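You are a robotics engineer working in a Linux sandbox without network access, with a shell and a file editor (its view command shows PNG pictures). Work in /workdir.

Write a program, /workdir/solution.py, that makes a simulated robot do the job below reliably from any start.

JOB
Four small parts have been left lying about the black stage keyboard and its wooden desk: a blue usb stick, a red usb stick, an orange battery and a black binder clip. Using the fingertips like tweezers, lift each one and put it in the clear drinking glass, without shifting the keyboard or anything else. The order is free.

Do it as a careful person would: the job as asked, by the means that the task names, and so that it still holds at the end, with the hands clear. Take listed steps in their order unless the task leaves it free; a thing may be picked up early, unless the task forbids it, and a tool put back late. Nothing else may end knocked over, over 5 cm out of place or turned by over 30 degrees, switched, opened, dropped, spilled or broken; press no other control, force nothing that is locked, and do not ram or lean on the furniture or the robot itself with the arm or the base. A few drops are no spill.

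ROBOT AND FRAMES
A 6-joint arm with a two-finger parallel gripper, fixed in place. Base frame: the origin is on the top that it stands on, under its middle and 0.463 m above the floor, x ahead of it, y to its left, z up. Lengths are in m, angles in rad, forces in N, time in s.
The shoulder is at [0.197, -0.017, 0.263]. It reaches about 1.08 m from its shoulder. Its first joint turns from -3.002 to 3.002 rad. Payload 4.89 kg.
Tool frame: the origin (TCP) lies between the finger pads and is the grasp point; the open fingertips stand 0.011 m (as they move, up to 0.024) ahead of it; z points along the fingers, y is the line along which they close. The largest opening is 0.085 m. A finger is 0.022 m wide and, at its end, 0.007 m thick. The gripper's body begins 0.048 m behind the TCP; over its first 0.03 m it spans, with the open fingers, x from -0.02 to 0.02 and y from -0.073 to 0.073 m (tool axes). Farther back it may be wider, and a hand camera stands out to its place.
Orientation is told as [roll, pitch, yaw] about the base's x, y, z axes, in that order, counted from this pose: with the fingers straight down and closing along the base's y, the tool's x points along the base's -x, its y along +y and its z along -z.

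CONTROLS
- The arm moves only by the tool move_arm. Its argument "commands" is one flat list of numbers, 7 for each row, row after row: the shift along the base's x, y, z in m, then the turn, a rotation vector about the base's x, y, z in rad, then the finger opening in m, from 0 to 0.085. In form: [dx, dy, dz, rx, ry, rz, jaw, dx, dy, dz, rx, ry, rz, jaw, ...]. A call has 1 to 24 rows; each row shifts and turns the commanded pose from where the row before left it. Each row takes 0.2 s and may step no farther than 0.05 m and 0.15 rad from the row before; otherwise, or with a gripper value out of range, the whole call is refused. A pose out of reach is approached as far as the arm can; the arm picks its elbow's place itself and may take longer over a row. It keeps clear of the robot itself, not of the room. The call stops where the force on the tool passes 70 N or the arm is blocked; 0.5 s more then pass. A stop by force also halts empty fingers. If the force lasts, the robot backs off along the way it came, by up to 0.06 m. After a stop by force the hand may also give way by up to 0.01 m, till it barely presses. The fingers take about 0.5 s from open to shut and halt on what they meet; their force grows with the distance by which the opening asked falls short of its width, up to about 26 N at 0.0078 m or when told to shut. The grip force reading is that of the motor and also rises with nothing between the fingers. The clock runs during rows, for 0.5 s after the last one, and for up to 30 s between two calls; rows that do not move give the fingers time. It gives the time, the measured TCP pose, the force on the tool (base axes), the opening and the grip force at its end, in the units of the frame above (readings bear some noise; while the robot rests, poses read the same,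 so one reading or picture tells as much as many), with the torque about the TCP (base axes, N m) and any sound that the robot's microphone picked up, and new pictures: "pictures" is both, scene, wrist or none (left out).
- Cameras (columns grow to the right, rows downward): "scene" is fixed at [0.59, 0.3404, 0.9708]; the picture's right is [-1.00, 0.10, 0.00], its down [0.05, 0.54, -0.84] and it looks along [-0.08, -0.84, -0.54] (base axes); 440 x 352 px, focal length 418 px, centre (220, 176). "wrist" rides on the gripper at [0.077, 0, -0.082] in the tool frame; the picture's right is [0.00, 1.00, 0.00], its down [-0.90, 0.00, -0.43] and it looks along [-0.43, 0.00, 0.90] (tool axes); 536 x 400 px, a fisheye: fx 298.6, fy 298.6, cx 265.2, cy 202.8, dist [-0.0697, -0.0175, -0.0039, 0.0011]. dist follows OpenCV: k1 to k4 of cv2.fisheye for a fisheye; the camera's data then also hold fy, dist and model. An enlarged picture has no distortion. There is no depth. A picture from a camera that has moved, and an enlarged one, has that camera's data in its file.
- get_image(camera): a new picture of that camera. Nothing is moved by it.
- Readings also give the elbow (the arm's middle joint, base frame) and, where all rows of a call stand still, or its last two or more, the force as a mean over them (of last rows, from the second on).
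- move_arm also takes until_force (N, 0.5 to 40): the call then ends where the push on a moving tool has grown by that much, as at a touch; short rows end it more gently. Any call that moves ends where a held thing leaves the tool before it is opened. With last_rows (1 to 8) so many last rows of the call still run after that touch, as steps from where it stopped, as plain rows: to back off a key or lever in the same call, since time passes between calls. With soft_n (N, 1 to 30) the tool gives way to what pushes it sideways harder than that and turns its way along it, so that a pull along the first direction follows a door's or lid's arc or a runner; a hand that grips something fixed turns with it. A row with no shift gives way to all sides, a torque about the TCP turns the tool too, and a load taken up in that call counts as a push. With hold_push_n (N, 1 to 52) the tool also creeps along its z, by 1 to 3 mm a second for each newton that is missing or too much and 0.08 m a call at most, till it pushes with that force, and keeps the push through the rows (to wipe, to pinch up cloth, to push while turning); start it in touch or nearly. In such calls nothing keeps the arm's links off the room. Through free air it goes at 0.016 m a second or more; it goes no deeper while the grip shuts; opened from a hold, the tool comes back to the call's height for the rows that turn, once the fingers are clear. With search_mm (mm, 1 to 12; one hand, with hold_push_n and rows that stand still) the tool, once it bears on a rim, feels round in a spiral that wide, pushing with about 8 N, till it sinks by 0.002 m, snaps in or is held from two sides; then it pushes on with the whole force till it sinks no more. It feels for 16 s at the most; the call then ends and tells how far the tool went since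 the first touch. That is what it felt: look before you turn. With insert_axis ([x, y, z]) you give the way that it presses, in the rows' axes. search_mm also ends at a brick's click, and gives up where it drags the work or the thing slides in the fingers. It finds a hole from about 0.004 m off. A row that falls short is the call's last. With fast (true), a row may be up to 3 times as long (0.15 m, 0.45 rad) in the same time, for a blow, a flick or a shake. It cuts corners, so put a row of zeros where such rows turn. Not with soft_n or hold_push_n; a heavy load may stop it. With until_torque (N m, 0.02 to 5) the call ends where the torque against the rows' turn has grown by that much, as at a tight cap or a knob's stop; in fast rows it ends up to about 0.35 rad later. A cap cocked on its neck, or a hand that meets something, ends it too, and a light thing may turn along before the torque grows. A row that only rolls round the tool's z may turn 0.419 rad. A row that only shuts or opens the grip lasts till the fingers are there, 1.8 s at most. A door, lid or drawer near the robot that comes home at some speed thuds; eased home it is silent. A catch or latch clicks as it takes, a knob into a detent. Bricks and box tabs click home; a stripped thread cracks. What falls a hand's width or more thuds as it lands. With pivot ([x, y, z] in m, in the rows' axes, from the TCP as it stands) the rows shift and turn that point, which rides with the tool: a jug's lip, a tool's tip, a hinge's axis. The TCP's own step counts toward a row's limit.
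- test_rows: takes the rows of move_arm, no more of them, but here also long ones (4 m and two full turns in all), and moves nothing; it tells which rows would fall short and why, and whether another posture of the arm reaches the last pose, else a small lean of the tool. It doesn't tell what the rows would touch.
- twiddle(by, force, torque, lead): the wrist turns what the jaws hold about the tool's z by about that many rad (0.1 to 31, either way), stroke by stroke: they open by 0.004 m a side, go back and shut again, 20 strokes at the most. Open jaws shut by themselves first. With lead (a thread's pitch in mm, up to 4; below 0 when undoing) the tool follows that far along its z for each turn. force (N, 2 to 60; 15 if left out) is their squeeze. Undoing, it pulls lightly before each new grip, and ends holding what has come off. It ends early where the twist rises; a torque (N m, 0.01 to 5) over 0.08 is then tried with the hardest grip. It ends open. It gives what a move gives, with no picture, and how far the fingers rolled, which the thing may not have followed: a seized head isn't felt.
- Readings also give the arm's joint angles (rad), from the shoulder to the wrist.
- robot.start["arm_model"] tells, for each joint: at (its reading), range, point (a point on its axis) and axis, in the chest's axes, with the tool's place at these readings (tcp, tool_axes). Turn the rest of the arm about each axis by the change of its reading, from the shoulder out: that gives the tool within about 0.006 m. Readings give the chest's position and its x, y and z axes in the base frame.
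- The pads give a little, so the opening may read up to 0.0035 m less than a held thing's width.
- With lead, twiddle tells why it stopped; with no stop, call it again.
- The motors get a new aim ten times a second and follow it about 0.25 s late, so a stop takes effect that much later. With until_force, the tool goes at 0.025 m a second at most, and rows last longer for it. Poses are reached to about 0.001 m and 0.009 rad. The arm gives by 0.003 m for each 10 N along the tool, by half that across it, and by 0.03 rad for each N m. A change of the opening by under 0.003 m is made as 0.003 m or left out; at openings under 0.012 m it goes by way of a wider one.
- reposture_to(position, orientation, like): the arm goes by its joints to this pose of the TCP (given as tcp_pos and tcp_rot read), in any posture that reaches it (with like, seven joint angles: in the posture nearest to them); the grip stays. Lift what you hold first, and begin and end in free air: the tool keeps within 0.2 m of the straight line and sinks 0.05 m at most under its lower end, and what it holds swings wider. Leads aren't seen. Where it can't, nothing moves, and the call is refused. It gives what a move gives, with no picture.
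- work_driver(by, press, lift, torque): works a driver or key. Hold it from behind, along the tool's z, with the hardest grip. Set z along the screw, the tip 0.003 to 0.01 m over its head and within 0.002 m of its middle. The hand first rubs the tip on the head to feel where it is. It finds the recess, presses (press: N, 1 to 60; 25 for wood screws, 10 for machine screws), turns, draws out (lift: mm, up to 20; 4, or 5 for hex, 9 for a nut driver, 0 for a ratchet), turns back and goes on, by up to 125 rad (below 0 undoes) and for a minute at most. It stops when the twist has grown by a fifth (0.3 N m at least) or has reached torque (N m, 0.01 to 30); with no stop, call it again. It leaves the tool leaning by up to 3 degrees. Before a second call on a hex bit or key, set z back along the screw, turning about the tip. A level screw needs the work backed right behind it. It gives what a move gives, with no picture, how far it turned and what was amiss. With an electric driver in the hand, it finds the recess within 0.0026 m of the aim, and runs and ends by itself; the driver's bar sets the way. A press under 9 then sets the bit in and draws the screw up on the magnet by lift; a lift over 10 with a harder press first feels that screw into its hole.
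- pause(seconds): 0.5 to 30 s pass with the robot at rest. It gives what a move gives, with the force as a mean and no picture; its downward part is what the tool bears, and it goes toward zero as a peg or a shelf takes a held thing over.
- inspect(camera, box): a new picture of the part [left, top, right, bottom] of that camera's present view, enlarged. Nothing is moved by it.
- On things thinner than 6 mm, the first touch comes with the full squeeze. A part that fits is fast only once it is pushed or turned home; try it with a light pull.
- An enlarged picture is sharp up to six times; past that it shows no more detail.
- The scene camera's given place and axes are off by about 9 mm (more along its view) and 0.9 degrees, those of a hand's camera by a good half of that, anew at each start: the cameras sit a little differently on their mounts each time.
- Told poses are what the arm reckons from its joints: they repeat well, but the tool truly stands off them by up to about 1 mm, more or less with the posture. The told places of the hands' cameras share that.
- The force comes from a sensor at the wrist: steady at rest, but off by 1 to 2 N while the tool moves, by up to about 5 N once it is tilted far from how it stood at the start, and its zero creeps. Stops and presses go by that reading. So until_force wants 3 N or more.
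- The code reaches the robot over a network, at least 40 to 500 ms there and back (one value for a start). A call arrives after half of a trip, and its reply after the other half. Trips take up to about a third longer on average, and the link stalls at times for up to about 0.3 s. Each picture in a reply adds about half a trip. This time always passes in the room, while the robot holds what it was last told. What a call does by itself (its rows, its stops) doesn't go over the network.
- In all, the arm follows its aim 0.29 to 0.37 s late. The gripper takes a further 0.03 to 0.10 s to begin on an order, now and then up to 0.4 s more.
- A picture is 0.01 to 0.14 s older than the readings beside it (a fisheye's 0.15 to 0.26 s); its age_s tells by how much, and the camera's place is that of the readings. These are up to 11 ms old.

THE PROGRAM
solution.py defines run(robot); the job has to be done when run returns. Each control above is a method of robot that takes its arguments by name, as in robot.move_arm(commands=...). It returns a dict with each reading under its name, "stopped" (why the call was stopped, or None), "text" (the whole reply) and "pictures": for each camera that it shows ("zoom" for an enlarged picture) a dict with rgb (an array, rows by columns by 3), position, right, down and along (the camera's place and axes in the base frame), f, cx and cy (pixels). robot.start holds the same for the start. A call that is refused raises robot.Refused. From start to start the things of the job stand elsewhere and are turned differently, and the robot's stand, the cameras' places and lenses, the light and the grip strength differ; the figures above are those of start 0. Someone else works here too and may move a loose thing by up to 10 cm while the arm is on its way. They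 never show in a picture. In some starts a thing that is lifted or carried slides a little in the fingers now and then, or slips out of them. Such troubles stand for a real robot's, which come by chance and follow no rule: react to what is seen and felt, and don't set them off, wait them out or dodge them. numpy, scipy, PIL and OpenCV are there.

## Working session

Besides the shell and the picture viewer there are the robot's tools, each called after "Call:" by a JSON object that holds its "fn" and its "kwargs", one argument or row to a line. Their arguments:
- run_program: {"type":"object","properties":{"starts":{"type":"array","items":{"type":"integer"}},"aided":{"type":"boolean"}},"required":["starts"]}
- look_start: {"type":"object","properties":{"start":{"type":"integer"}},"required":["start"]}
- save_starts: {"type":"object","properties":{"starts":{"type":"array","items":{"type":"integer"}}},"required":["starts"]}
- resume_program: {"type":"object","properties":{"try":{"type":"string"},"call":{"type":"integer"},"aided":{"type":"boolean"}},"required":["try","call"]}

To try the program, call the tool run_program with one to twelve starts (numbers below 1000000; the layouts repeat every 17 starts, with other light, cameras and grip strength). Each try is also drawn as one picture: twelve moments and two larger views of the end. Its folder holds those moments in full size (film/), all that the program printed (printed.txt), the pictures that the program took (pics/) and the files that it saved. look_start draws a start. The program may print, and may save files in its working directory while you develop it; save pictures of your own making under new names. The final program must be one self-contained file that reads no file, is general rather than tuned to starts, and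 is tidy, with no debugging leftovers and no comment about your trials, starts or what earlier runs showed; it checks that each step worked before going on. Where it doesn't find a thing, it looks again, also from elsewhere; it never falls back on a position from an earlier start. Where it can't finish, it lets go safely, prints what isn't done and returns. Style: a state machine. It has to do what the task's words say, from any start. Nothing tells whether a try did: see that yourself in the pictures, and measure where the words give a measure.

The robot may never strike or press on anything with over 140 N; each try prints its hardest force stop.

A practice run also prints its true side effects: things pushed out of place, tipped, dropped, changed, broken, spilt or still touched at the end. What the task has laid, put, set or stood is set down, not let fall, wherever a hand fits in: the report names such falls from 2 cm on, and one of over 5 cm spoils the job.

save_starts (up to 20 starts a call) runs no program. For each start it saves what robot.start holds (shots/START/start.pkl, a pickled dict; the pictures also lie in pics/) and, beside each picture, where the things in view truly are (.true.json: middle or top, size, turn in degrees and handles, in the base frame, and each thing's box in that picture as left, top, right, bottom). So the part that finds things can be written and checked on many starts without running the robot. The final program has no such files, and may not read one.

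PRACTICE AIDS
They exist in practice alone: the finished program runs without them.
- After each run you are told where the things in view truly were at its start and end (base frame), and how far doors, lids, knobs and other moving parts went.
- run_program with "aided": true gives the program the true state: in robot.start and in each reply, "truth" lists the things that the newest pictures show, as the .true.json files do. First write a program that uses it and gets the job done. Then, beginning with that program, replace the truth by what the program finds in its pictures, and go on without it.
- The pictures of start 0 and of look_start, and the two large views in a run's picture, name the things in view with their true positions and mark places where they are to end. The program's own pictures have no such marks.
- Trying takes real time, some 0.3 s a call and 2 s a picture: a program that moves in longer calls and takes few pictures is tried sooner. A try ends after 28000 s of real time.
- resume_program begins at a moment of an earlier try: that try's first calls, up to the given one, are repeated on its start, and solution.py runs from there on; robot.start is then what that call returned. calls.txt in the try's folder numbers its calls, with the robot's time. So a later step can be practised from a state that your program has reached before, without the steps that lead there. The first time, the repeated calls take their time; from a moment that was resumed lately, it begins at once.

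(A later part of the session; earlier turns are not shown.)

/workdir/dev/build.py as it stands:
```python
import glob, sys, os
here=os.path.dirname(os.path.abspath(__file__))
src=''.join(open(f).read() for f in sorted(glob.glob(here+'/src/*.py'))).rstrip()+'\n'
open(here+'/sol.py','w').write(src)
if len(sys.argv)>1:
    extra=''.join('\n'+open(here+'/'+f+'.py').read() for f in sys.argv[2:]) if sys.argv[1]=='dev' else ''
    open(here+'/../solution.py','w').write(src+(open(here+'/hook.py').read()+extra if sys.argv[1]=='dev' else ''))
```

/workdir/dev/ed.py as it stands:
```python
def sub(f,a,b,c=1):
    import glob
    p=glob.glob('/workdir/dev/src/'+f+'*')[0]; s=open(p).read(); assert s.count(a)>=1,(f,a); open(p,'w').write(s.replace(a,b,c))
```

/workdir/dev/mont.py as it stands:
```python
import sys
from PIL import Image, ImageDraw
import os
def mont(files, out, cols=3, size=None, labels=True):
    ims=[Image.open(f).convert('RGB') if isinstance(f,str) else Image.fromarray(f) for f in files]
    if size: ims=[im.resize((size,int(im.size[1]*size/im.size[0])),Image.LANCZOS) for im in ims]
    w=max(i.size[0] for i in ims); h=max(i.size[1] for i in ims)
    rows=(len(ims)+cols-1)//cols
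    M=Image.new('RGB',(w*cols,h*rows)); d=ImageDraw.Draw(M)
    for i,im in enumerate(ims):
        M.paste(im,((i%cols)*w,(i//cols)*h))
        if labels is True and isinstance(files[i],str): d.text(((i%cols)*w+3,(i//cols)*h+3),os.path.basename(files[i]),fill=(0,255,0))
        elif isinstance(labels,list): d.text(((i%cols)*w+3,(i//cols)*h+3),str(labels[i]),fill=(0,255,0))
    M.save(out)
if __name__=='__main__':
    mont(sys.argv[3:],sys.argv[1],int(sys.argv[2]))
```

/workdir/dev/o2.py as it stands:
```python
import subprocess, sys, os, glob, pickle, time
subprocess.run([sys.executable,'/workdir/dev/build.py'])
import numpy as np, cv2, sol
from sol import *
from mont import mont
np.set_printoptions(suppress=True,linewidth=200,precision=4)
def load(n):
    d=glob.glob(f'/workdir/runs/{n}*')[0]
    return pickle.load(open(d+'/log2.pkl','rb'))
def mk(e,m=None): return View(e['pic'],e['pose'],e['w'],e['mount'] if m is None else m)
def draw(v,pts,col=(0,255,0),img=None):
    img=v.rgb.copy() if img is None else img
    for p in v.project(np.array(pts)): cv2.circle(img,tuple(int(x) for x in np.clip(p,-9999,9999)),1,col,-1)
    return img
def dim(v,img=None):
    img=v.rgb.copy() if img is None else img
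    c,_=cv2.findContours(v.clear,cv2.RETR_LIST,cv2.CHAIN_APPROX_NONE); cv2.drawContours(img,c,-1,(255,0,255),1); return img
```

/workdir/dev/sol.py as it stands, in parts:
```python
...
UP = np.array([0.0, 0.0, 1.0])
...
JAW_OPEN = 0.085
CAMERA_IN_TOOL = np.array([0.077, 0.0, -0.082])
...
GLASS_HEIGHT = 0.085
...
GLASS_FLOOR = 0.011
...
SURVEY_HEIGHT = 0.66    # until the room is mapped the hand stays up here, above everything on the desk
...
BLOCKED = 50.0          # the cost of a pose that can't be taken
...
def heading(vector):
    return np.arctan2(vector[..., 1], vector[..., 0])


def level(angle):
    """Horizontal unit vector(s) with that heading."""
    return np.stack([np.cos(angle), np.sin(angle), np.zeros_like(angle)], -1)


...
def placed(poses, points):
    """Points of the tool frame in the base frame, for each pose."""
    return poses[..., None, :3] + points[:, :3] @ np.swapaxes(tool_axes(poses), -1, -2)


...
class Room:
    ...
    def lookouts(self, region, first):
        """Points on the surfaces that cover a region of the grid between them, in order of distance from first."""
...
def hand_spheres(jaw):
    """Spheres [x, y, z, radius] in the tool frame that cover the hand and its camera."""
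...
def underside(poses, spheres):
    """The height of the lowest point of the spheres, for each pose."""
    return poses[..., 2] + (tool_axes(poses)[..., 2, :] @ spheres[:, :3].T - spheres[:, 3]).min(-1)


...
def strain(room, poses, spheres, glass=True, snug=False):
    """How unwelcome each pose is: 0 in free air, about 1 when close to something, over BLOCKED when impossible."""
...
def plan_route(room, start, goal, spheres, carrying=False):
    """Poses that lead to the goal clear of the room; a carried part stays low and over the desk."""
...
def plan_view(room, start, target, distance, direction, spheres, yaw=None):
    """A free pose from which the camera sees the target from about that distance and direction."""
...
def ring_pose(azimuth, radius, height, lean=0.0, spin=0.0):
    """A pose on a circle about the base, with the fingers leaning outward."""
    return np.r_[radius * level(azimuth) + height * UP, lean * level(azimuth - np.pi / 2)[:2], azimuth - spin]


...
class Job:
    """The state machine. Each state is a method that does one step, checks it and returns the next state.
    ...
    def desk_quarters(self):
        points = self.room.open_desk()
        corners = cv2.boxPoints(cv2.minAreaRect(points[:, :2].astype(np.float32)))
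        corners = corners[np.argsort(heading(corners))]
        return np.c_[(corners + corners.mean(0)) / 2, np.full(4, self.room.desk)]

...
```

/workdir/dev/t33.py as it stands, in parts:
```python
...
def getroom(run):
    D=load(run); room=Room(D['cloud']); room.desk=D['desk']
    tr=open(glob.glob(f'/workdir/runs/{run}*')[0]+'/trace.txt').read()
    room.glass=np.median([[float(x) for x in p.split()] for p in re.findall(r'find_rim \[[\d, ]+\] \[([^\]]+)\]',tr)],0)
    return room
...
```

```bash
cd /workdir/dev; cat src/c_find.py; cat story.py
```

```text
# ---------------------------------------------------------------- the things and how they are found

def blueness(red, green, blue):
    return np.minimum(blue - red, 1.6 * (blue - green)) / (blue + 40)


def redness(red, green, blue):
    return (red - green - 1.5 * np.maximum(green - blue, 0)) / (red + 40)


def orangeness(red, green, blue):
    return np.minimum(red - blue, np.minimum(2.2 * (red - green), 3.5 * (green - blue))) / (0.4 * red + 180)


def mirrored(*polylines):
    return [[(x, side * y, z) for x, y, z in line] for line in polylines for side in (1, -1)]


@dataclass(eq=False)
class Part:
    """A part in its own frame: the origin is the middle of the body, and x points to the narrow tail."""
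    name: str
    body: tuple             # length, width and height of the piece that is pinched
    tail: tuple             # length and width of the plug, cap or handles
    pinch: float            # where along x the fingers close
    outline: list           # edges that show from above and tell the two ends apart
    colour: object = None   # evidence of the body's colour; without one the outline alone is matched
    round: bool = False

    @property
    def least_score(self):
        """Rough sightings that score less than this aren't worth a closer look."""
        return 0.08 if self.colour else 0.33

    def hull(self):
        """Points whose convex hull is the body."""
        half = np.array(self.body) / 2
        if self.round:
            return np.array([(end * half[0], half[1] * np.cos(a), half[2] * np.sin(a))
                             for end in (-1, 1) for a in np.arange(24) * np.pi / 12])
        bevel = 0.0012
        bulges = unit(np.array([d for d in product((0, 1), repeat=3) if any(d)], float))
        return np.vstack([np.array(sign) * (half - bevel + bevel * bulges) for sign in product((-1, 1), repeat=3)])

    def corners(self):
        """Points that bound the whole part."""
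        length, width, height = np.array(self.body) / 2
        return np.array([(x, y * side, z * top) for side, top in product((-1, 1), repeat=2) for x, y, z in
                         ((-length, width, height), (0.0, width, height), (length, width, height),
                          (length + self.tail[0], self.tail[1] / 2, height / 2))])


PLUG = mirrored([(0.022, 0.006, 0.0022), (0.033, 0.006, 0.0022), (0.033, 0.0, 0.0022)])
CAP = mirrored([(0.020, 0.007, 0.0), (0.029, 0.007, 0.0)], [(0.0292, 0.004, 0.006), (0.0292, 0.0, 0.006)])
CLIP = mirrored([(-0.0107, 0.0, 0.0085), (-0.0107, 0.016, 0.0085), (0.0052, 0.016, 0.0085), (0.0052, 0.0, 0.0085)],
                [(0.0097, 0.0127, 0.0), (0.0127, 0.0075, 0.0), (0.0162, 0.0054, 0.0), (0.0357, 0.0063, 0.0),
                 (0.0392, 0.0042, 0.0), (0.0402, 0.0, 0.0)])
RIM = [GLASS_RADIUS * level(np.radians(np.arange(-180.0, 181.0, 5.0)))]
NEAR_RIM = [GLASS_RADIUS * level(np.radians(np.arange(-70.0, 71.0, 5.0)))]

PARTS = [Part("binder clip", (0.024, 0.032, 0.017), (0.028, 0.013), 0.005, CLIP),
         Part("battery", (0.038, 0.014, 0.014), (0.012, 0.014), 0.005, CAP, orangeness, round=True),
         Part("blue USB stick", (0.042, 0.018, 0.008), (0.012, 0.012), 0.002, PLUG, blueness),
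         Part("red USB stick", (0.042, 0.018, 0.008), (0.012, 0.012), 0.002, PLUG, redness)]


@dataclass
class Sighting:
    centre: np.ndarray
    axes: np.ndarray
    score: float

    def place(self, points):
        return self.centre + points @ self.axes.T


def best_of(sightings):
    return max(sightings, key=lambda each: each.score)


def patch(centre, half, cell):
    """A square horizontal grid of points, indexed by x and y."""
    steps = np.arange(-round(half / cell), round(half / cell) + 1) * cell
    return centre + np.stack(np.meshgrid(steps, steps, [0.0], indexing="ij"), -1)[:, :, 0]


def cell_of(grid):
    return grid[1, 0, 0] - grid[0, 0, 0]


def seen_from_above(view, image, grid):
    """An image of a view laid out on a grid, with a weight that is zero where the view is of no use."""
    rays = grid - view.origin
    distance = np.linalg.norm(rays, axis=-1)
    pixels_per_cell = cell_of(grid) * view.focal[0] / distance.min()
    values, in_sight = view.sample(cv2.GaussianBlur(image, (0, 0), max(0.4 * pixels_per_cell, 0.4)), grid)
    steepness = -rays[..., 2] / distance
    return values, (in_sight * (steepness > 0.35) * (steepness / distance) ** 2).astype(np.float32)


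def colour_image(part, view, least=0.0):
    channels = np.moveaxis(cv2.GaussianBlur(view.rgb.astype(np.float32), (0, 0), 0.7), -1, 0)
    return np.maximum(part.colour(*channels), least)


def edge_field(views, grid, blur):
    """The edges that the views show on a grid, as complex numbers with twice the angle of their normals."""
    total, weights = 0, 1e-6
    for view in views:
        values, weight = seen_from_above(view, np.log(view.rgb.astype(np.float32) + 12), grid)
        if weight.any():
            weight *= cv2.erode(weight, np.ones((3, 3))) > 0
            slope = cv2.Sobel(values, -1, 0, 1) + 1j * cv2.Sobel(values, -1, 1, 0)
            direction = ndimage.gaussian_filter((slope * slope).sum(-1), blur / cell_of(grid))
            energy = ndimage.gaussian_filter((np.abs(slope) ** 2).sum(-1), blur / cell_of(grid))
            grain = 3 * np.median(energy[weight >= weight.max() / 4]) + 1e-4
            total, weights = total + weight * direction / (energy + grain), weights + weight
    return total / weights + np.zeros(grid.shape[:2], np.complex64)


def outline_scores(outline, views, grid, yaws, blur):
    """How well the outline's edges show, for each yaw and with its origin at each point of the grid."""
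    cell = cell_of(grid)
    samples = [along(line, cell / 2) for line in outline]
    points, tangents = (np.vstack(column) for column in zip(*samples))
    half = int(np.linalg.norm(points[:, :2], axis=1).max() / cell) + 2
    scores = np.zeros((len(yaws),) + grid.shape[:2], np.float32)
    for height in np.unique(points[:, 2]):
        field, layer = edge_field(views, grid + height * UP, blur), points[:, 2] == height
        for score, yaw in zip(scores, yaws):
            kernel = np.zeros((2 * half + 1, 2 * half + 1), complex)
            cells = np.rint((points[layer] @ turn(yaw * UP).T)[:, :2] / cell).astype(int) + half
            np.add.at(kernel, tuple(cells.T), -np.exp(2j * (heading(tangents[layer]) + yaw)) / len(points))
            for piece in (np.real, np.imag):
                score += cv2.filter2D(np.float32(piece(field)), -1, piece(kernel), borderType=cv2.BORDER_CONSTANT)
    return scores


def colour_scores(part, views, grid, yaws):
    """By how much a bar of the body's size has more of its colour than any of the bar's four flanks."""
    layers = [seen_from_above(view, colour_image(part, view), grid) for view in views]
    colour = sum(values * weight for values, weight in layers) / (sum(weight for _, weight in layers) + 1e-6)
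    length, width = np.array(part.body[:2]) / 2
    offsets, scores = patch(np.zeros(3), length + 0.011, cell_of(grid)), []
    for yaw in yaws:
        x, y, _ = np.moveaxis(offsets @ turn(yaw * UP), -1, 0)
        regions = [(np.abs(x) < length) & (np.abs(y) < width)]
        for side in (-1, 1):
            regions += [(np.abs(x) < length) & (np.abs(side * y - width - 0.005) < 0.004),
                        (np.abs(y) < width) & (np.abs(side * x - length - 0.005) < 0.004)]
        inside, *flanks = (cv2.filter2D(colour, -1, region / region.sum()) for region in regions)
        scores.append(inside - np.max(flanks, 0))
    return np.array(scores)


def peaks(scores, grid, yaws, allowed, count=1, apart=0.015):
    """The best separate maxima of a score volume at the allowed points of its grid, best first."""
    best = scores.max(0) * allowed
    tops = np.argwhere(best == ndimage.maximum_filter(best, round(2 * apart / cell_of(grid))))
    tops = tops[np.argsort(-best[tuple(tops.T)])[:count]]
    return [Sighting(grid[i, j], turn(yaws[scores[:, i, j].argmax()] * UP), best[i, j]) for i, j in tops]


def spot(part, views, grid, count=1, allowed=True):
    """Rough sightings of a part whose middle may be at any allowed point of the grid."""
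    if part.colour:
        yaws = np.radians(np.arange(0, 180, 12))
        return peaks(colour_scores(part, views, grid, yaws), grid, yaws, allowed, count)
    cell = cell_of(grid)
    yaws = np.arange(0, 2 * np.pi, cell / 0.012)
    return peaks(outline_scores(part.outline, views, grid, yaws, cell), grid, yaws, allowed, count)


def fit_outline(outline, views, rough, yaw_steps):
    """A sighting made exact by matching its outline on a fine grid."""
    grid = patch(rough.centre, 0.05, 0.0004)
    yaws = heading(rough.axes[:, 0]) + np.radians(yaw_steps)
    near = np.linalg.norm(grid - rough.centre, axis=-1) < 0.005
    return peaks(outline_scores(outline, views, grid, yaws, 0.0006), grid, yaws, near)[0]


def colour_rim(part, view, image, sighting, span):
    """Points on the body's silhouette, each with its normal and the pixel within span where the colour ends."""
    hull = part.hull()
    ring = hull[cv2.convexHull(view.project(sighting.place(hull)).astype(np.float32), returnPoints=False)[:, 0]]
    points, tangents = along(np.r_[ring, ring[:1]], 0.0015)
    hidden = (np.abs(points[:, 0]) > part.body[0] / 2 - 0.003) & (points @ sighting.axes[2] < 0.001)
    points, tangents = points[~hidden], tangents[~hidden]
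    pixels = view.project(sighting.place(points))
    normals = unit(view.project(sighting.place(points + 0.001 * tangents)) - pixels)[:, ::-1] * [1, -1]
    scale = view.focal[0] / np.linalg.norm(sighting.centre - view.origin)
    steps = np.arange(-span, span, 0.0001)
    probes = (pixels[:, None] + scale * steps[:, None] * normals[:, None]).astype(np.float32)
    fall = -ndimage.gaussian_filter1d(cv2.remap(image, probes, None, cv2.INTER_LINEAR), 3, order=1, mode="nearest")
    fall *= 1 + 0.4 * steps / span
    in_sight = cv2.remap(view.clear, probes, None, cv2.INTER_NEAREST).all(1)
    found = in_sight & (fall.max(1) > 0.004)
    ends = probes[np.arange(len(probes)), fall.argmax(1)]
    return points[found], normals[found] / scale, ends[found], max(in_sight.sum(), len(found) / 2)


def fit_colour(part, views, rough, resting=False):
    """A sighting made exact by fitting the body to the rim of its colour, scored by the share that fits.

    A resting part keeps the rough height and slope. Otherwise any print on a flat top face fixes the height:
    it has to coincide in the first and the last view.
    """
    def sighting(values, score=0.0):
        return Sighting(values[:3], Rotation.from_euler("xyz", values[3:]).as_matrix(), score)

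    def gaps(values):
        return np.concatenate([((view.project(sighting(values).place(points)) - ends) * normals).sum(1)
                               for view, (points, normals, ends, _) in zip(views, rims)]) / 0.0003

    def mismatch(values):
        first, last = (ndimage.map_coordinates(prints[k], views[k].project(sighting(values).place(face)).T[::-1],
                                               order=1) for k in (0, -1))
        return (first - last) / 0.04

    images, prints = [colour_image(part, view, -0.25) for view in views], []
    for view, image in zip(views, images):
        millimetre = 0.001 * view.focal[0] / np.linalg.norm(rough.centre - view.origin)
        prints.append(cv2.GaussianBlur(image, (0, 0), 0.4 * millimetre) - cv2.GaussianBlur(image, (0, 0), millimetre))
    face = patch(UP * part.body[2] / 2, part.body[0] / 2, 0.0006).reshape(-1, 3)
    printed = rough.axes[2, 2] > 0.99 and not part.round and not resting
    face = face[(np.abs(face[:, :2]) < np.array(part.body[:2]) / 2 - 0.004).all(1) & printed]
    start = values = np.r_[rough.centre, Rotation.from_matrix(rough.axes).as_euler("xyz")]
    for span, weight in ((0.005, 0), (0.004, 0), (0.003, 1), (0.002, 2), (0.0015, 2)):
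        spread = np.array([0.02, 0.02, 0.01, 0.03 if weight == 2 and not part.round else 0.001, 0.1, 1.0])
        spread[2:5] *= 0.002 if resting else 1
        rims = [colour_rim(part, view, image, sighting(values), span) for view, image in zip(views, images)]
        values = least_squares(lambda v: np.r_[gaps(v), weight * mismatch(v), (v - start) / spread], values,
                               loss="cauchy", f_scale=span / 0.001, x_scale=0.1 * spread, max_nfev=30).x
    return sighting(values, np.sum(np.abs(gaps(values)) < 2.5) / sum(rim[3] for rim in rims))


def outline_support(outline, views, sighting):
    """How well an edge shows at each millimetre of the outline that is in sight, from -1 to 1."""
    points, tangents = (np.vstack(column) for column in zip(*(along(line, 0.001) for line in outline)))
    points, tangents = sighting.place(points), tangents @ sighting.axes.T
    grid = patch(np.r_[sighting.centre[:2], points[:, 2].mean()], 0.045, 0.0004)
    edges = edge_field(views, grid, 0.0008)[tuple(np.rint((points - grid[0, 0])[:, :2].T / cell_of(grid)).astype(int))]
    return -np.real(edges * np.exp(-2j * heading(tangents)))[edges != 0]


def fit_on_desk(part, views, spots, desk):
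    """The fit of a part that lies on the desk, flat or on edge, or None. The glass may distort one of the views."""
    attitudes = [(0.0, part.body[2])] + [(np.pi / 2, part.body[1])] * (not part.round)
    for numbers in ([0, 1], [1], [0]):
        origin, rough = views[numbers[-1]].origin, spots[numbers[-1]]
        ray = (rough.centre - origin) / (rough.centre - origin)[2]
        starts = [Sighting(origin + ray * (desk + height / 2 - origin[2]), rough.axes @ turn([roll, 0.0, 0.0]), 0.0)
                  for roll, height in attitudes]
        best = best_of(fit_colour(part, [views[k] for k in numbers], start, resting=True) for start in starts)
        if best.score > 0.7:
            return best
    return None


def measure(part, views, rough, desk):
    """The exact sighting of a part in two close views from different places, or None if they don't show it."""
    if not part.colour:
        grid = patch(np.r_[rough.centre[:2], desk + part.body[2] / 2], 0.07, 0.0008)
        exact = fit_outline(part.outline, views, spot(part, views, grid)[0], np.arange(-4, 4.1, 0.5))
        return exact if exact.score > 0.45 else None
    spots = [spot(part, [view], patch(rough.centre, 0.06, 0.0008))[0] for view in views]
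    if best_of(spots).score < part.least_score:
        return None
    across = [np.eye(3) - np.outer(ray, ray) for ray in (unit(s.centre - v.origin) for s, v in zip(spots, views))]
    crossing = np.linalg.solve(sum(across), sum(a @ view.origin for a, view in zip(across, views)))
    exact = fit_on_desk(part, views, spots, desk) if min(crossing[2], rough.centre[2]) < desk + 0.03 else None
    exact = exact or fit_colour(part, views, Sighting(crossing, spots[0].axes, 0.0))
    if exact.score < 0.7 and not part.round:
        rolled = [Sighting(crossing, spots[0].axes @ turn([roll, 0.0, 0.0]), 0.0) for roll in (-0.6, 0.6, np.pi / 2)]
        exact = best_of([exact] + [fit_colour(part, views, each) for each in rolled])
    if exact.score < 0.5 or exact.centre[2] < desk:
        return None
    return max((exact, Sighting(exact.centre, exact.axes * [-1, -1, 1], exact.score)),
               key=lambda each: outline_support(part.outline, views, each).sum())


def still_there(part, view, sighting):
    """Whether a close view shows the part where it was measured."""
    if part.colour:
        again, share = fit_colour(part, [view], sighting, resting=True), 0.7
    else:
        again, share = fit_outline(part.outline, [view], sighting, [0.0]), 0.5
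    return again.score > share * sighting.score and np.linalg.norm(again.centre - sighting.centre) < 0.004


def find_rim(views, grid, allowed, known):
    """The middle of the glass's rim, or None. Away from its known place, most of the rim has to be in sight."""
    best, weak_side = None, 0.17
    for rough in peaks(outline_scores(RIM, views, grid, [0.0], 0.0015), grid, [0.0], allowed, 5, 0.005):
        exact = fit_outline(RIM, views, rough, [0.0])
        support = outline_support(RIM, views, exact)
        unmoved = known is not None and np.linalg.norm(exact.centre - known) < 0.01
        in_sight = len(support) / len(along(RIM[0], 0.001)[0])
        if in_sight > (0.4 if unmoved else 0.75) and np.percentile(support, 22) > weak_side:
            best, weak_side = exact.centre, np.percentile(support, 22)
    return best


def rim_surrounds_hand(view, rim):
    """Whether the near side of the rim shows where it should: between the camera and the fingers."""
    view.clear[:] = 255
    arc = fit_outline(NEAR_RIM, [view], Sighting(rim, turn(heading(view.origin - rim) * UP), 0.0), [0.0])
    return arc.score > 0.3 and np.percentile(outline_support(NEAR_RIM, [view], arc), 22) > 0.11


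# compact story of each run: states, setbacks, grasp kinds
import sys,glob,re,os
for d in sorted(sum((glob.glob(f'/workdir/runs/{a}*') for a in sys.argv[1:]),[])):
    if not os.path.exists(d+'/trace.txt'): continue
    out=[]; last=''; n=0; g=''
    for l in open(d+'/trace.txt'):
        c=re.match(r'\[[\d.]+ c(\d+)',l); c=c[1] if c else ''
        if '== search' in l: n+=1
        elif '== aim' in l or '== tick_off' in l or '== review' in l:
            if n: out.append(f's{n}'); n=0
            p=l.split('== ')[1].split()[1][:3]
            if p!=last: out.append('\n   '+p.upper()+':'); last=p
            if '== tick_off' in l: out.append('OK')
        elif 'plan_grasp' in l: g=l
        elif '== drag' in l: out.append('DRAG')
        elif '== approach' in l:
            v=[float(x) for x in g.split('[')[2].split(']')[0].split()]; w,o,k=re.search(r'w ([\d.]+) open ([\d.]+) cost (-?[\d.]+)',g).groups()
            out.append(f"P({v[0]:.2f},{v[1]:.2f},{v[2]:.2f} l{(v[3]**2+v[4]**2)**.5:.1f}"+(f" w{w[3:]}/{o[3:]}" if float(k)>0 or w=='0.008' else '')+')')
        elif 'INJECT' in l: out.append('drop')
        elif 'EXC' in l:
            m=l.split('(',1)[1]
            if 'slipped' in m:
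                if out and out[-1]!='drop': out.append(f'<SLIP c{c}>')
            else: out.append('<'+re.sub(r'the |binder clip|battery|blue USB stick|red USB stick|["\'),]|array.*','',m).strip()[:28]+f' c{c}>')
        elif '== set_down' in l: out.append('setdown')
        elif 'Traceback' in l: out.append('CRASH')
        elif 'heard' in l and 'thud' not in l: out.append('<'+l.split('heard:')[1].strip()+f' c{c}>')
    print(os.path.basename(d),' '.join(out))
```

```bash
cd /workdir/dev; diff -r src_021 src | head -220
```

```text
diff -r src_021/c_find.py src/c_find.py
156,158c156,158
< def peaks(scores, grid, yaws, count=1, apart=0.015):
<     """The best separate maxima of a score volume, best first."""
<     best = scores.max(0)
---
> def peaks(scores, grid, yaws, allowed, count=1, apart=0.015):
>     """The best separate maxima of a score volume at the allowed points of its grid, best first."""
>     best = scores.max(0) * allowed
168c168
<         return peaks(colour_scores(part, views, grid, yaws) * allowed, grid, yaws, count)
---
>         return peaks(colour_scores(part, views, grid, yaws), grid, yaws, allowed, count)
171c171
<     return peaks(outline_scores(part.outline, views, grid, yaws, cell) * allowed, grid, yaws, count)
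---
>     return peaks(outline_scores(part.outline, views, grid, yaws, cell), grid, yaws, allowed, count)
179c179
<     return peaks(outline_scores(outline, views, grid, yaws, 0.0006) * near, grid, yaws)[0]
---
>     return peaks(outline_scores(outline, views, grid, yaws, 0.0006), grid, yaws, near)[0]
294c294
<     for rough in peaks(outline_scores(RIM, views, grid, [0.0], 0.0015) * allowed, grid, [0.0], 5, 0.005):
---
>     for rough in peaks(outline_scores(RIM, views, grid, [0.0], 0.0015), grid, [0.0], allowed, 5, 0.005):
diff -r src_021/d_room.py src/d_room.py
2a3,9
> def distance_field(solid, reach):
>     """For each cell of a volume the distance to the nearest solid one, in cells and up to reach."""
>     squares = np.stack([np.minimum(cv2.distanceTransform(np.uint8(~layer), cv2.DIST_L2, cv2.DIST_MASK_PRECISE), reach)
>                         for layer in np.moveaxis(solid, 2, 0).copy()], 2) ** 2
>     return np.sqrt(ndimage.grey_erosion(squares, structure=-np.arange(-reach, reach + 1.0)[None, None] ** 2))
> 
> 
46c53
<         solid &= (levels > self.desk + 0.04) | (np.bincount(pieces.ravel())[pieces] > 60)      # low specks are noise
---
>         solid &= (levels > self.desk + 0.04) | (np.bincount(pieces[solid]) > 60)[pieces]    # low specks are noise
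50,51c57
<         inside = np.maximum(ndimage.distance_transform_edt(solid) - 1, 0)
<         self.field = np.float32(ndimage.distance_transform_edt(~solid) - inside) * self.CELL
---
>         self.field = (distance_field(solid, 25) - np.maximum(distance_field(~solid, 8) - 1, 0)) * self.CELL
125a132,136
> def underside(poses, spheres):
>     """The height of the lowest point of the spheres, for each pose."""
>     return poses[..., 2] + (tool_axes(poses)[..., 2, :] @ spheres[:, :3].T - spheres[:, 3]).min(-1)
> 
> 
193c204
<         lowest = poses[..., 2] - drop
---
>         lowest = underside(poses, spheres)
199,200c210
<     drop = spheres[:, 2].max()
<     floor = min(room.travel_height, start[2] - drop, goal[2] - drop)
---
>     floor = min(room.travel_height, underside(start, spheres), underside(goal, spheres))
212c222,224
<     if strain(room, cost(vias[None])[1], spheres - [0, 0, 0, 0.003], glass=False).max() > BLOCKED:
---
>     route = cost(vias[None])[1]
>     route = route[np.linalg.norm((route - start) / [1, 1, 1, 10, 10, 10], axis=-1) > 0.01]
>     if len(route) and strain(room, route, spheres - [0, 0, 0, 0.003], glass=False).max() > BLOCKED:
226c238
<     cost += BLOCKED * (poses[:, 2] - spheres[:, 2].max() < room.travel_height)
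---
>     cost += BLOCKED * (underside(poses, spheres) < room.travel_height)
375c387,389
<         gaps = np.minimum.accumulate((room.glass_distance(placed(poses, spheres)) - spheres[:, 3]).min(-1), 1)
---
>         points = placed(poses, spheres)
>         outside = (points[..., 2] < room.glass[2]) & (room.from_glass_axis(points) > GLASS_RADIUS)
>         gaps = np.minimum.accumulate((room.glass_distance(points) * ~outside - spheres[:, 3]).min(-1), 1)
379c393
<         lift = room.travel_height + 0.005 - placed(inside, spheres)[:, 2].min()
---
>         lift = room.travel_height + 0.003 - underside(inside, spheres)
diff -r src_021/e_job.py src/e_job.py
249,251c249,250
<         reach = (spheres[:, 3] - spheres[:, :3] @ axes[2]).max()
<         turned = turn(np.outer(np.arange(6) * np.pi / 3, UP)) @ axes
<         lows = in_joint_range(shifted(pose_of(np.zeros((6, 3)), turned), points[:, None] + reach * UP))
---
>         turned = pose_of(np.zeros((6, 3)), turn(np.outer(np.arange(6) * np.pi / 3, UP)) @ axes)
>         lows = in_joint_range(shifted(turned, points[:, None] - underside(turned[0], spheres) * UP))
349d347
<         self.arm.jaw = JAW_OPEN
```

```bash
cd /workdir/dev; python - <<'E'
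from ed import sub
sub('d', """    sight = placed(poses, CAMERA_IN_TOOL[None])[:, 0] - target
    line = target + sight[:, None] * np.linspace(0.06""", """    poses[:, 2] += np.maximum(room.travel_height - underside(poses, spheres), 0)
    sight = placed(poses, CAMERA_IN_TOOL[None])[:, 0] - target
    line = target + sight[:, None] * np.linspace(0.06""")
sub('d', """    cost += BLOCKED * (underside(poses, spheres) < room.travel_height)
""", "")
E
cat t33.py | head -30; ls /workdir/runs | tail -40; cat /workdir/runs/023_start58/trace.txt | head -30
```

```text
from o2 import *
import re
def getroom(run):
    D=load(run); room=Room(D['cloud']); room.desk=D['desk']
    tr=open(glob.glob(f'/workdir/runs/{run}*')[0]+'/trace.txt').read()
    room.glass=np.median([[float(x) for x in p.split()] for p in re.findall(r'find_rim \[[\d, ]+\] \[([^\]]+)\]',tr)],0)
    return room
if __name__=='__main__':
  for run,k,p,yaw,roll in (('019_start46',3,(0.6104,-0.4501,0.306),-81,0),('018_start26',2,(0.601,-0.4115,0.311),110,90),('018_start32',3,(0.586,-0.396,0.306),42,0),('018_start24',2,(0.512,-0.484,0.306),163,0),('019_start41',2,(0.545,-0.625,0.306),40,0)):
    room=getroom(run); s=Sighting(np.array(p),turn(np.radians(yaw)*UP)@turn([np.radians(roll),0,0]),1); t0=time.time()
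    try:
        g=plan_grasp(room,ring_pose(-0.8,0.6,0.5),PARTS[k],s); sp=hand_spheres(g.hold.opening)
        print(run,g.pinch,'w',g.hold.width,round(g.hold.opening,3),round(g.hold.cost,1),g.hold.pull,'finger gap',(room.clutter_distance(placed(g.pinch,sp))-sp[:,3]).min().round(4),obscured(room,g.hover,s.centre),obscured(room,g.aside,s.centre),round(time.time()-t0,1))
    except Setback as e: print(run,e)
019_start39
019_start40
019_start41
019_start42
019_start43
019_start44
019_start45
019_start46
020_start35
020_start36
020_start37
020_start39
021_start46
021_start47
021_start48
021_start49
021_start50
021_start51
021_start52
021_start53
021_start54
021_start55
021_start56
021_start57
022_start35
022_start36
022_start37
022_start39
023_start58
023_start59
023_start60
023_start61
023_start62
023_start63
023_start64
023_start65
023_start66
023_start67
023_start68
023_start69
[0.0 c0 r0] == survey  [ 0.3408 -0.1857  0.6729  0.     -0.      0.    ] w 0.0851
[17.1 c13 r23]    calibrate [3, 4, 5] [ 0.0009 -0.0006 -0.001   0.003   0.0037  0.0021] 1.8s
[41.8 c26 r71]    plan_view  [ 0.3861 -0.5159  0.6632 -0.1768  0.1768 -3.2768] 0.0s
[44.8 c29 r76]    EXC Setback('no free place to look from')
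[44.8 c29 r76] == recover  [ 0.3859 -0.5157  0.6639 -0.1808  0.1738 -3.2761] w 0.0851
[44.8 c29 r76] == survey  [ 0.3859 -0.5157  0.6639 -0.1808  0.1738 -3.2761] w 0.0851
[64.3 c42 r101]    calibrate [17, 18, 19] [ 0.0017  0.0009 -0.0004  0.0046  0.      0.0047] 3.9s
[88.5 c55 r150]    plan_view  [ 0.3841 -0.5151  0.6633 -0.1768  0.1768 -3.2784] 0.0s
[91.6 c58 r156]    EXC Setback('no free place to look from')
[91.6 c58 r156] == recover  [ 0.3845 -0.5157  0.6638 -0.1819  0.1748 -3.2749] w 0.0851
[91.6 c58 r156] == survey  [ 0.3845 -0.5157  0.6638 -0.1819  0.1748 -3.2749] w 0.0851
[111.0 c71 r178]    calibrate [31, 32, 33] [ 0.0014  0.0005 -0.0001  0.0038  0.0017  0.0031] 0.8s
[133.6 c84 r203]    plan_view  [ 0.3844 -0.5219  0.6632 -0.1768  0.1768 -3.2836] 0.1s
[136.6 c87 r207]    EXC Setback('no free place to look from')
[136.6 c87 r207] == recover  [ 0.3841 -0.5221  0.664  -0.1816  0.1762 -3.2819] w 0.0851
[136.6 c87 r207] == survey  [ 0.3841 -0.5221  0.664  -0.1816  0.1762 -3.2819] w 0.0851
[156.2 c100 r230]    calibrate [45, 46, 47] [ 0.0006 -0.     -0.0004  0.0055  0.003   0.0029] 2.5s
[180.9 c113 r265]    plan_view  [ 0.3812 -0.5222  0.6632 -0.1768  0.1768 -3.2877] 0.0s
[183.9 c116 r269]    EXC Setback('no free place to look from')
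[183.9 c116 r269] == recover  [ 0.3811 -0.5222  0.6632 -0.1826  0.1783 -3.2866] w 0.0851
[183.9 c116 r269] == survey  [ 0.3811 -0.5222  0.6632 -0.1826  0.1783 -3.2866] w 0.0851
[203.3 c129 r296]    calibrate [59, 60, 61] [ 0.0015 -0.0006 -0.0002  0.0053  0.0021  0.0026] 5.2s
[229.2 c142 r344]    plan_view  [ 0.3834 -0.5206  0.6632 -0.1768  0.1768 -3.2837] 0.0s
[232.2 c145 r349]    EXC Setback('no free place to look from')
[232.2 c145 r349] == recover  [ 0.3832 -0.5203  0.6631 -0.1798  0.1813 -3.2884] w 0.0851
[232.2 c145 r349] == survey  [ 0.3832 -0.5203  0.6631 -0.1798  0.1813 -3.2884] w 0.0851
[251.7 c158 r376]    calibrate [73, 74, 75] [ 0.0022 -0.0001 -0.0002  0.0033  0.0008  0.0035] 4.8s
[277.9 c171 r431]    plan_view  [ 0.3863 -0.5197  0.6632 -0.1768  0.1768 -3.2794] 0.0s
[281.0 c174 r437]    EXC Setback('no free place to look from')
[281.0 c174 r437] == recover  [ 0.3867 -0.52    0.6631 -0.1771  0.1726 -3.2825] w 0.0851
```

```bash
cd /workdir/dev; cat > t40.py <<'E'
from o2 import *
from t33 import getroom
import warnings; warnings.simplefilter('ignore')
class R: start=dict(); Refused=Exception
for d in sorted(glob.glob('/workdir/runs/023*')+glob.glob('/workdir/runs/021*')):
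    run=os.path.basename(d)
    if not os.path.exists(d+'/log2.pkl'): continue
    try: room=getroom(run)
    except Exception as e: print(run,'noroom',e); continue
    glass=room.glass if np.ndim(room.glass) else None
    j=Job(R()); j.room=room; room.glass=None; th=room.travel_height
    room.travel_height=SURVEY_HEIGHT-0.025; sp=hand_spheres(JAW_OPEN)
    pose=ring_pose(-1.2,0.62,SURVEY_HEIGHT+.07,0.44,2.9); out=[]
    for target,spin in zip(j.desk_quarters(),(2.2,1.1,0,-0.9)):
        try:
            p=plan_view(room,pose,target,SURVEY_HEIGHT+0.09-target[2],UP,sp,heading(target)-spin)
            plan_route(room,pose,p,sp); pose=p
            out.append(f"z{p[2]:.3f} l{np.hypot(*p[3:5]):.2f} s{strain(room,p,sp):.1f} dy{p[5]-heading(target)+spin:.1f}")
        except Setback as e: out.append('!!'+str(e))
    room.travel_height=th; room.glass=glass; bad=n=0
    if glass is not None:
        floor=glass-(GLASS_HEIGHT-GLASS_FLOOR)*UP
        for s in Job.GLASS_SLANTS:
            try: p=plan_view(room,pose,floor,0.22,UP+s*level(heading(floor)+np.pi/2),sp); out.append(f"G l{np.hypot(*p[3:5]):.2f} u{underside(p,sp)-th:.3f}")
            except Setback as e: out.append('!!G')
    for slant,bearing in Job.SLANTS:
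        for t in room.lookouts(room.work,room.middle):
            n+=1
            try: plan_view(room,pose,t,0.27,UP-slant*level(heading(room.middle)+bearing),sp)
            except Setback: bad+=1
    print(run,' | '.join(out),'search bad',bad,n,flush=True)
E
python t40.py
```

```text
021_start46 z0.668 l0.00 s0.0 dy-0.1 | z0.667 l0.50 s0.0 dy-0.1 | z0.671 l0.75 s0.0 dy-0.2 | z0.657 l0.25 s0.0 dy-0.1 | G l0.25 u0.020 | G l0.25 u0.044 | G l0.25 u0.044 search bad 0 45
021_start47 z0.668 l0.00 s0.0 dy-0.1 | z0.667 l0.50 s0.0 dy-0.1 | z0.671 l0.75 s0.0 dy-0.2 | z0.657 l0.25 s0.0 dy-0.1 | G l0.25 u0.019 | G l0.25 u0.039 | G l0.25 u0.041 search bad 0 45
021_start48 z0.668 l0.00 s0.0 dy-0.1 | z0.667 l0.50 s0.0 dy-0.1 | z0.659 l0.50 s0.0 dy0.1 | z0.657 l0.25 s0.0 dy-0.1 | G l0.25 u0.020 | G l0.25 u0.038 | G l0.25 u0.031 search bad 0 45
021_start50 z0.668 l0.00 s0.0 dy-0.1 | z0.667 l0.50 s0.0 dy-0.1 | z0.671 l0.75 s0.0 dy-0.2 | z0.657 l0.25 s0.0 dy-0.1 | G l0.25 u0.020 | G l0.25 u0.034 | G l0.25 u0.035 search bad 0 48
021_start51 z0.668 l0.00 s0.0 dy-0.1 | z0.667 l0.50 s0.0 dy-0.1 | z0.659 l0.50 s0.0 dy0.1 | z0.657 l0.25 s0.0 dy-0.1 | G l0.25 u0.020 | G l0.25 u0.035 | G l0.25 u0.039 search bad 0 42
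021_start52 z0.668 l0.00 s0.0 dy-0.1 | z0.667 l0.50 s0.0 dy-0.1 | z0.671 l0.75 s0.0 dy-0.2 | z0.657 l0.25 s0.0 dy-0.1 | G l0.25 u0.020 | G l0.25 u0.042 | G l0.25 u0.043 search bad 0 39
021_start53 z0.668 l0.00 s0.0 dy-0.1 | z0.667 l0.50 s0.0 dy-0.1 | z0.671 l0.75 s0.0 dy-0.2 | z0.657 l0.25 s0.0 dy-0.1 | G l0.25 u0.020 | G l0.25 u0.039 | G l0.25 u0.031 search bad 0 42
021_start54 z0.649 l0.25 s0.0 dy-0.1 | z0.667 l0.50 s0.0 dy-0.1 | z0.672 l0.75 s0.0 dy-0.2 | z0.657 l0.25 s0.0 dy-0.1 | G l0.25 u0.021 | G l0.25 u0.043 | G l0.25 u0.043 search bad 0 45
021_start55 z0.668 l0.00 s0.0 dy-0.1 | z0.667 l0.50 s0.0 dy-0.1 | z0.671 l0.75 s0.0 dy-0.2 | z0.657 l0.25 s0.0 dy-0.1 | G l0.00 u0.039 | G l0.25 u0.038 | G l0.25 u0.042 search bad 0 48
021_start56 z0.648 l0.25 s0.0 dy-0.1 | z0.667 l0.50 s0.0 dy-0.1 | z0.651 l0.50 s0.0 dy-0.2 | z0.657 l0.25 s0.0 dy-0.1 | G l0.25 u0.020 | G l0.25 u0.040 | G l0.25 u0.040 search bad 0 39
021_start57 z0.668 l0.00 s0.0 dy-0.1 | z0.667 l0.50 s0.0 dy-0.1 | z0.659 l0.50 s0.0 dy0.1 | z0.657 l0.25 s0.0 dy-0.1 | G l0.25 u0.020 | G l0.25 u0.033 | G l0.25 u0.029 search bad 0 48
023_start58 z0.648 l0.25 s0.0 dy-0.1 | z0.667 l0.50 s0.0 dy-0.1 | z0.665 l0.50 s0.0 dy0.1 | z0.657 l0.25 s0.0 dy-0.1 search bad 0 39
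023_start59 z0.648 l0.25 s0.0 dy-0.1 | z0.667 l0.50 s0.0 dy-0.1 | z0.659 l0.50 s0.0 dy0.1 | z0.657 l0.25 s0.0 dy-0.1 search bad 0 36
023_start60 z0.668 l0.00 s0.0 dy-0.1 | z0.667 l0.50 s0.0 dy-0.1 | z0.671 l0.75 s0.0 dy-0.2 | z0.657 l0.25 s0.0 dy-0.1 | G l0.25 u0.021 | G l0.25 u0.042 | G l0.50 u0.000 search bad 0 45
023_start61 z0.649 l0.25 s0.0 dy-0.1 | z0.667 l0.50 s0.0 dy-0.1 | z0.652 l0.50 s0.0 dy0.1 | z0.657 l0.25 s0.0 dy-0.1 search bad 0 33
023_start62 z0.668 l0.00 s0.0 dy-0.1 | z0.667 l0.50 s0.0 dy-0.1 | z0.662 l0.50 s0.0 dy-0.2 | z0.657 l0.25 s0.0 dy-0.1 search bad 0 33
023_start63 z0.668 l0.00 s0.0 dy-0.1 | z0.667 l0.50 s0.0 dy-0.1 | z0.666 l0.50 s0.0 dy-1.2 | z0.657 l0.25 s0.0 dy-0.1 search bad 0 39
023_start64 z0.668 l0.00 s0.0 dy-0.1 | z0.667 l0.50 s0.0 dy-0.1 | z0.659 l0.50 s0.0 dy0.1 | z0.657 l0.25 s0.0 dy-0.1 search bad 0 36
023_start65 z0.668 l0.00 s0.0 dy-0.1 | z0.667 l0.50 s0.0 dy-0.1 | z0.671 l0.75 s0.0 dy-0.2 | z0.657 l0.25 s0.0 dy-0.1 search bad 0 36
023_start66 z0.668 l0.00 s0.0 dy-0.1 | z0.667 l0.50 s0.0 dy-0.1 | z0.671 l0.75 s0.0 dy-0.2 | z0.657 l0.25 s0.0 dy-0.1 | G l0.25 u0.021 | G l0.25 u0.039 | G l0.25 u0.042 search bad 0 42
023_start67 z0.668 l0.00 s0.0 dy-0.1 | z0.667 l0.50 s0.0 dy-0.1 | z0.659 l0.50 s0.0 dy0.1 | z0.657 l0.25 s0.0 dy-0.1 | G l0.25 u0.020 | G l0.25 u0.033 | G l0.25 u0.035 search bad 0 45
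023_start68 z0.668 l0.00 s0.0 dy-0.1 | z0.667 l0.50 s0.0 dy-0.1 | z0.664 l0.50 s0.0 dy-0.2 | z0.657 l0.25 s0.0 dy-0.1 search bad 0 36
023_start69 z0.668 l0.00 s0.0 dy-0.1 | z0.667 l0.50 s0.0 dy-0.1 | z0.671 l0.75 s0.0 dy-0.2 | z0.657 l0.25 s0.0 dy-0.1 | G l0.25 u0.018 | G l0.25 u0.033 | G l0.25 u0.029 search bad 0 42
```

```bash
cd /workdir/dev; python build.py dev
```

```text
(no output)
```

Call:
{"fn": "run_program", "kwargs": {
  "starts": [70,71,72]
}}

```text
start 70: the program ran to its end; ended at 363 s after 167 calls; force stops 0; side effects: none; picture: runs/024_start70/film.png
truly, at the start (base frame, m): usb stick middle [0.673, -0.275, 0.419], turned 135.0 degrees; drinking glass middle [0.528, -0.385, 0.345], turned 15.0 degrees; usb stick middle [0.79, -0.194, 0.401], turned 131.0 degrees; rechargeable battery middle [0.438, -0.651, 0.309], turned 135.0 degrees; binder clip middle [0.349, -0.469, 0.31], turned 137.0 degrees; keyboard power switch middle [0.605, -0.293, 0.424], turned to 11.0 degrees (shut -11.0, open 11.0)
truly, at the end (base frame, m): usb stick middle [0.673, -0.275, 0.419], turned 135.0 degrees; drinking glass middle [0.455, -0.434, 0.345], turned 13.0 degrees; usb stick middle [0.79, -0.194, 0.401], turned 131.0 degrees; rechargeable battery middle [0.438, -0.651, 0.309], turned 135.0 degrees; binder clip middle [0.349, -0.469, 0.31], turned 137.0 degrees; white master button middle [0.592, -0.473, 0.552], slid to -0.0 (shut 0.0, open 0.002); channel seven treble knob middle [0.617, -0.496, 0.559], turned to 135.0 degrees (shut 0.0, open 270.0); channel seven bass knob middle [0.638, -0.477, 0.552], turned to 195.0 degrees (shut 0.0, open 270.0); channel six treble knob middle [0.636, -0.516, 0.559], turned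 to 165.0 degrees (shut 0.0, open 270.0); keyboard power switch middle [0.605, -0.293, 0.424], turned to 11.0 degrees (shut -11.0, open 11.0); channel seven pan knob middle [0.658, -0.458, 0.544], turned to 135.0 degrees (shut 0.0, open 270.0); channel six bass knob middle [0.656, -0.497, 0.552], turned to 225.0 degrees (shut 0.0, open 270.0); controller play button middle [0.665, -0.407, 0.526], slid to -0.0 (shut 0.0, open 0.002); fader controller stand middle [0.664, -0.56, 0.421], turned 135.0 degrees; channel five treble knob middle [0.654, -0.536, 0.559], turned to 195.0 degrees (shut 0.0, open 270.0); channel seven fader middle [0.676, -0.442, 0.536], slid to 0.06 (shut 0.0, open 0.06)
truly, parts that move: keyboard power switch turns from -11 (shut) to 11 (open) degrees: 11 at the start, 11 to 11 on the way, 11 at the end; highest c key turns from 0 (shut) to 2 (open) degrees: -0 at the start, -0 to -0 on the way, -0 at the end; very high b key turns from 0 (shut) to 2 (open) degrees: -0 at the start, -0 to -0 on the way, -0 at the end; very high a sharp key turns from 0 (shut) to 3 (open) degrees: -0 at the start, -0 to -0 on the way, -0 at the end; white master button slides from 0 (shut) to 2 (open) mm: -0 at the start, -0 to -0 on the way, -0 at the end; channel seven treble knob turns from 0 (shut) to 270 (open) degrees: 135 at the start, 135 to 135 on the way, 135 at the end; channel six treble knob turns from 0 (shut) to 270 (open) degrees: 165 at the start, 165 to 165 on the way, 165 at the end; channel seven bass knob turns from 0 (shut) to 270 (open) degrees: 195 at the start, 195 to 195 on the way, 195 at the end
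gauge: the desk wasn't felt where it was seen
gauge: the desk wasn't felt where it was seen
gauge: the desk wasn't felt where it was seen
gauge: the desk wasn't felt where it was seen
gauge: the desk wasn't felt where it was seen
gauge: the desk wasn't felt where it was seen
gauge: the desk wasn't felt where it was seen
gauge: the desk wasn't felt where it was seen
gauge: the desk wasn't felt where it was seen
gauge: the desk wasn't felt where it was seen
gauge: the desk wasn't felt where it was seen
gauge: the desk wasn't felt where it was seen
gauge: the desk wasn't felt where it was seen
gauge: the desk wasn't felt where it was seen
gauge: the desk wasn't felt where it was seen
gauge: the desk wasn't felt where it was seen
gauge: the desk wasn't felt where it was seen
gauge: the desk wasn't felt where it was seen
gauge: the desk wasn't felt where it was seen
gauge: the desk wasn't felt where it was seen
binder clip: NOT DONE
battery: NOT DONE
blue USB stick: NOT DONE
red USB stick: NOT DONE

start 71: the program ran to its end; ended at 311 s after 144 calls; force stops 0; side effects: none; picture: runs/024_start71/film.png
truly, at the start (base frame, m): usb stick middle [0.637, -0.31, 0.419], turned 135.0 degrees; drinking glass middle [0.419, -0.426, 0.345], turned -141.0 degrees; usb stick middle [0.754, -0.229, 0.401], turned 131.0 degrees; rechargeable battery middle [0.403, -0.686, 0.309], turned 135.0 degrees; binder clip middle [0.287, -0.569, 0.31], turned -152.0 degrees; keyboard power switch middle [0.57, -0.328, 0.424], turned to 11.0 degrees (shut -11.0, open 11.0); channel seven treble knob middle [0.582, -0.531, 0.559], turned to 135.0 degrees (shut 0.0, open 270.0)
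truly, at the end (base frame, m): usb stick middle [0.431, -0.423, 0.328], turned -103.0 degrees; drinking glass middle [0.42, -0.426, 0.345], turned -141.0 degrees; usb stick middle [0.426, -0.412, 0.332], turned 112.0 degrees; rechargeable battery middle [0.426, -0.437, 0.323], turned -171.0 degrees; binder clip middle [0.421, -0.43, 0.318], turned -158.0 degrees; channel seven treble knob middle [0.582, -0.531, 0.559], turned to 135.0 degrees (shut 0.0, open 270.0); channel seven bass knob middle [0.602, -0.512, 0.552], turned to 195.0 degrees (shut 0.0, open 270.0); keyboard power switch middle [0.57, -0.328, 0.424], turned to 11.0 degrees (shut -11.0, open 11.0); channel six treble knob middle [0.6, -0.551, 0.559], turned to 165.0 degrees (shut 0.0, open 270.0); channel seven fader middle [0.64, -0.477, 0.536], slid to 0.06 (shut 0.0, open 0.06); channel six bass knob middle [0.621, -0.532, 0.552], turned to 225.0 degrees (shut 0.0, open 270.0); channel six pan knob middle [0.641, -0.513, 0.544], turned to 135.0 degrees (shut 0.0, open 270.0); channel five treble knob middle [0.619, -0.571, 0.559], turned to 195.0 degrees (shut 0.0, open 270.0); channel five bass knob middle [0.64, -0.552, 0.552], turned to 135.0 degrees (shut 0.0, open 270.0); channel four treble knob middle [0.638, -0.592, 0.559], turned to 225.0 degrees (shut 0.0, open 270.0); channel four bass knob middle [0.658, -0.573, 0.552], turned to 165.0 degrees (shut 0.0, open 270.0)
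truly, parts that move: keyboard power switch turns from -11 (shut) to 11 (open) degrees: 11 at the start, 11 to 11 on the way, 11 at the end; channel seven treble knob turns from 0 (shut) to 270 (open) degrees: 135 at the start, 135 to 135 on the way, 135 at the end; channel seven bass knob turns from 0 (shut) to 270 (open) degrees: 195 at the start, 195 to 195 on the way, 195 at the end; channel six treble knob turns from 0 (shut) to 270 (open) degrees: 165 at the start, 165 to 165 on the way, 165 at the end; channel six bass knob turns from 0 (shut) to 270 (open) degrees: 225 at the start, 225 to 225 on the way, 225 at the end; channel seven fader slides from 0 (shut) to 60 (open) mm: 60 at the start, 60 to 60 on the way, 60 at the end; channel five treble knob turns from 0 (shut) to 270 (open) degrees: 195 at the start, 195 to 195 on the way, 195 at the end; channel six pan knob turns from 0 (shut) to 270 (open) degrees: 135 at the start, 135 to 135 on the way, 135 at the end
binder clip: in the glass
battery: in the glass
blue USB stick: in the glass
red USB stick: in the glass

start 72: the program ran to its end; ended at 319 s after 145 calls; force stops 0; side effects: none; picture: runs/024_start72/film.png
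truly, at the start (base frame, m): usb stick middle [0.673, -0.275, 0.419], turned 135.0 degrees; drinking glass middle [0.504, -0.347, 0.345], turned 132.0 degrees; usb stick middle [0.79, -0.194, 0.401], turned 131.0 degrees; rechargeable battery middle [0.438, -0.651, 0.309], turned 135.0 degrees; binder clip middle [0.353, -0.489, 0.31], turned 135.0 degrees; highest c key middle [0.727, -0.194, 0.384], turned to -0.0 degrees (shut 0.0, open 2.0)
truly, at the end (base frame, m): usb stick middle [0.504, -0.347, 0.333], turned 135.0 degrees; drinking glass middle [0.504, -0.347, 0.345], turned 132.0 degrees; usb stick middle [0.503, -0.339, 0.34], turned 172.0 degrees; rechargeable battery middle [0.493, -0.358, 0.323], turned 144.0 degrees; binder clip middle [0.503, -0.353, 0.318], turned 141.0 degrees; keyboard power switch middle [0.605, -0.293, 0.424], turned to 11.0 degrees (shut -11.0, open 11.0); channel seven treble knob middle [0.617, -0.496, 0.559], turned to 135.0 degrees (shut 0.0, open 270.0); channel seven bass knob middle [0.638, -0.477, 0.552], turned to 195.0 degrees (shut 0.0, open 270.0); channel seven fader middle [0.676, -0.442, 0.536], slid to 0.06 (shut 0.0, open 0.06); channel six treble knob middle [0.636, -0.516, 0.559], turned to 165.0 degrees (shut 0.0, open 270.0); channel six bass knob middle [0.656, -0.497, 0.552], turned to 225.0 degrees (shut 0.0, open 270.0); channel six pan knob middle [0.677, -0.478, 0.544], turned to 135.0 degrees (shut 0.0, open 270.0); channel six fader middle [0.694, -0.462, 0.536], slid to 0.06 (shut 0.0, open 0.06); channel five treble knob middle [0.654, -0.536, 0.559], turned to 195.0 degrees (shut 0.0, open 270.0); channel five bass knob middle [0.675, -0.517, 0.552], turned to 135.0 degrees (shut 0.0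, open 270.0); channel five pan knob middle [0.695, -0.498, 0.544], turned to 135.0 degrees (shut 0.0, open 270.0)
truly, parts that move: highest c key turns from 0 (shut) to 2 (open) degrees: -0 at the start, -0 to -0 on the way, -0 at the end; very high a sharp key turns from 0 (shut) to 3 (open) degrees: -0 at the start, -0 to -0 on the way, -0 at the end; very high b key turns from 0 (shut) to 2 (open) degrees: -0 at the start, -0 to -0 on the way, -0 at the end; very high g sharp key turns from 0 (shut) to 3 (open) degrees: -0 at the start, -0 to -0 on the way, -0 at the end; very high a key turns from 0 (shut) to 2 (open) degrees: -0 at the start, -0 to -0 on the way, -0 at the end; white master button slides from 0 (shut) to 2 (open) mm: -0 at the start, -0 to -0 on the way, -0 at the end; channel seven fader slides from 0 (shut) to 60 (open) mm: 60 at the start, 60 to 60 on the way, 60 at the end; very high f sharp key turns from 0 (shut) to 3 (open) degrees: -0 at the start, -0 to -0 on the way, -0 at the end
binder clip: in the glass
battery: in the glass
blue USB stick: in the glass
red USB stick: in the glass
```

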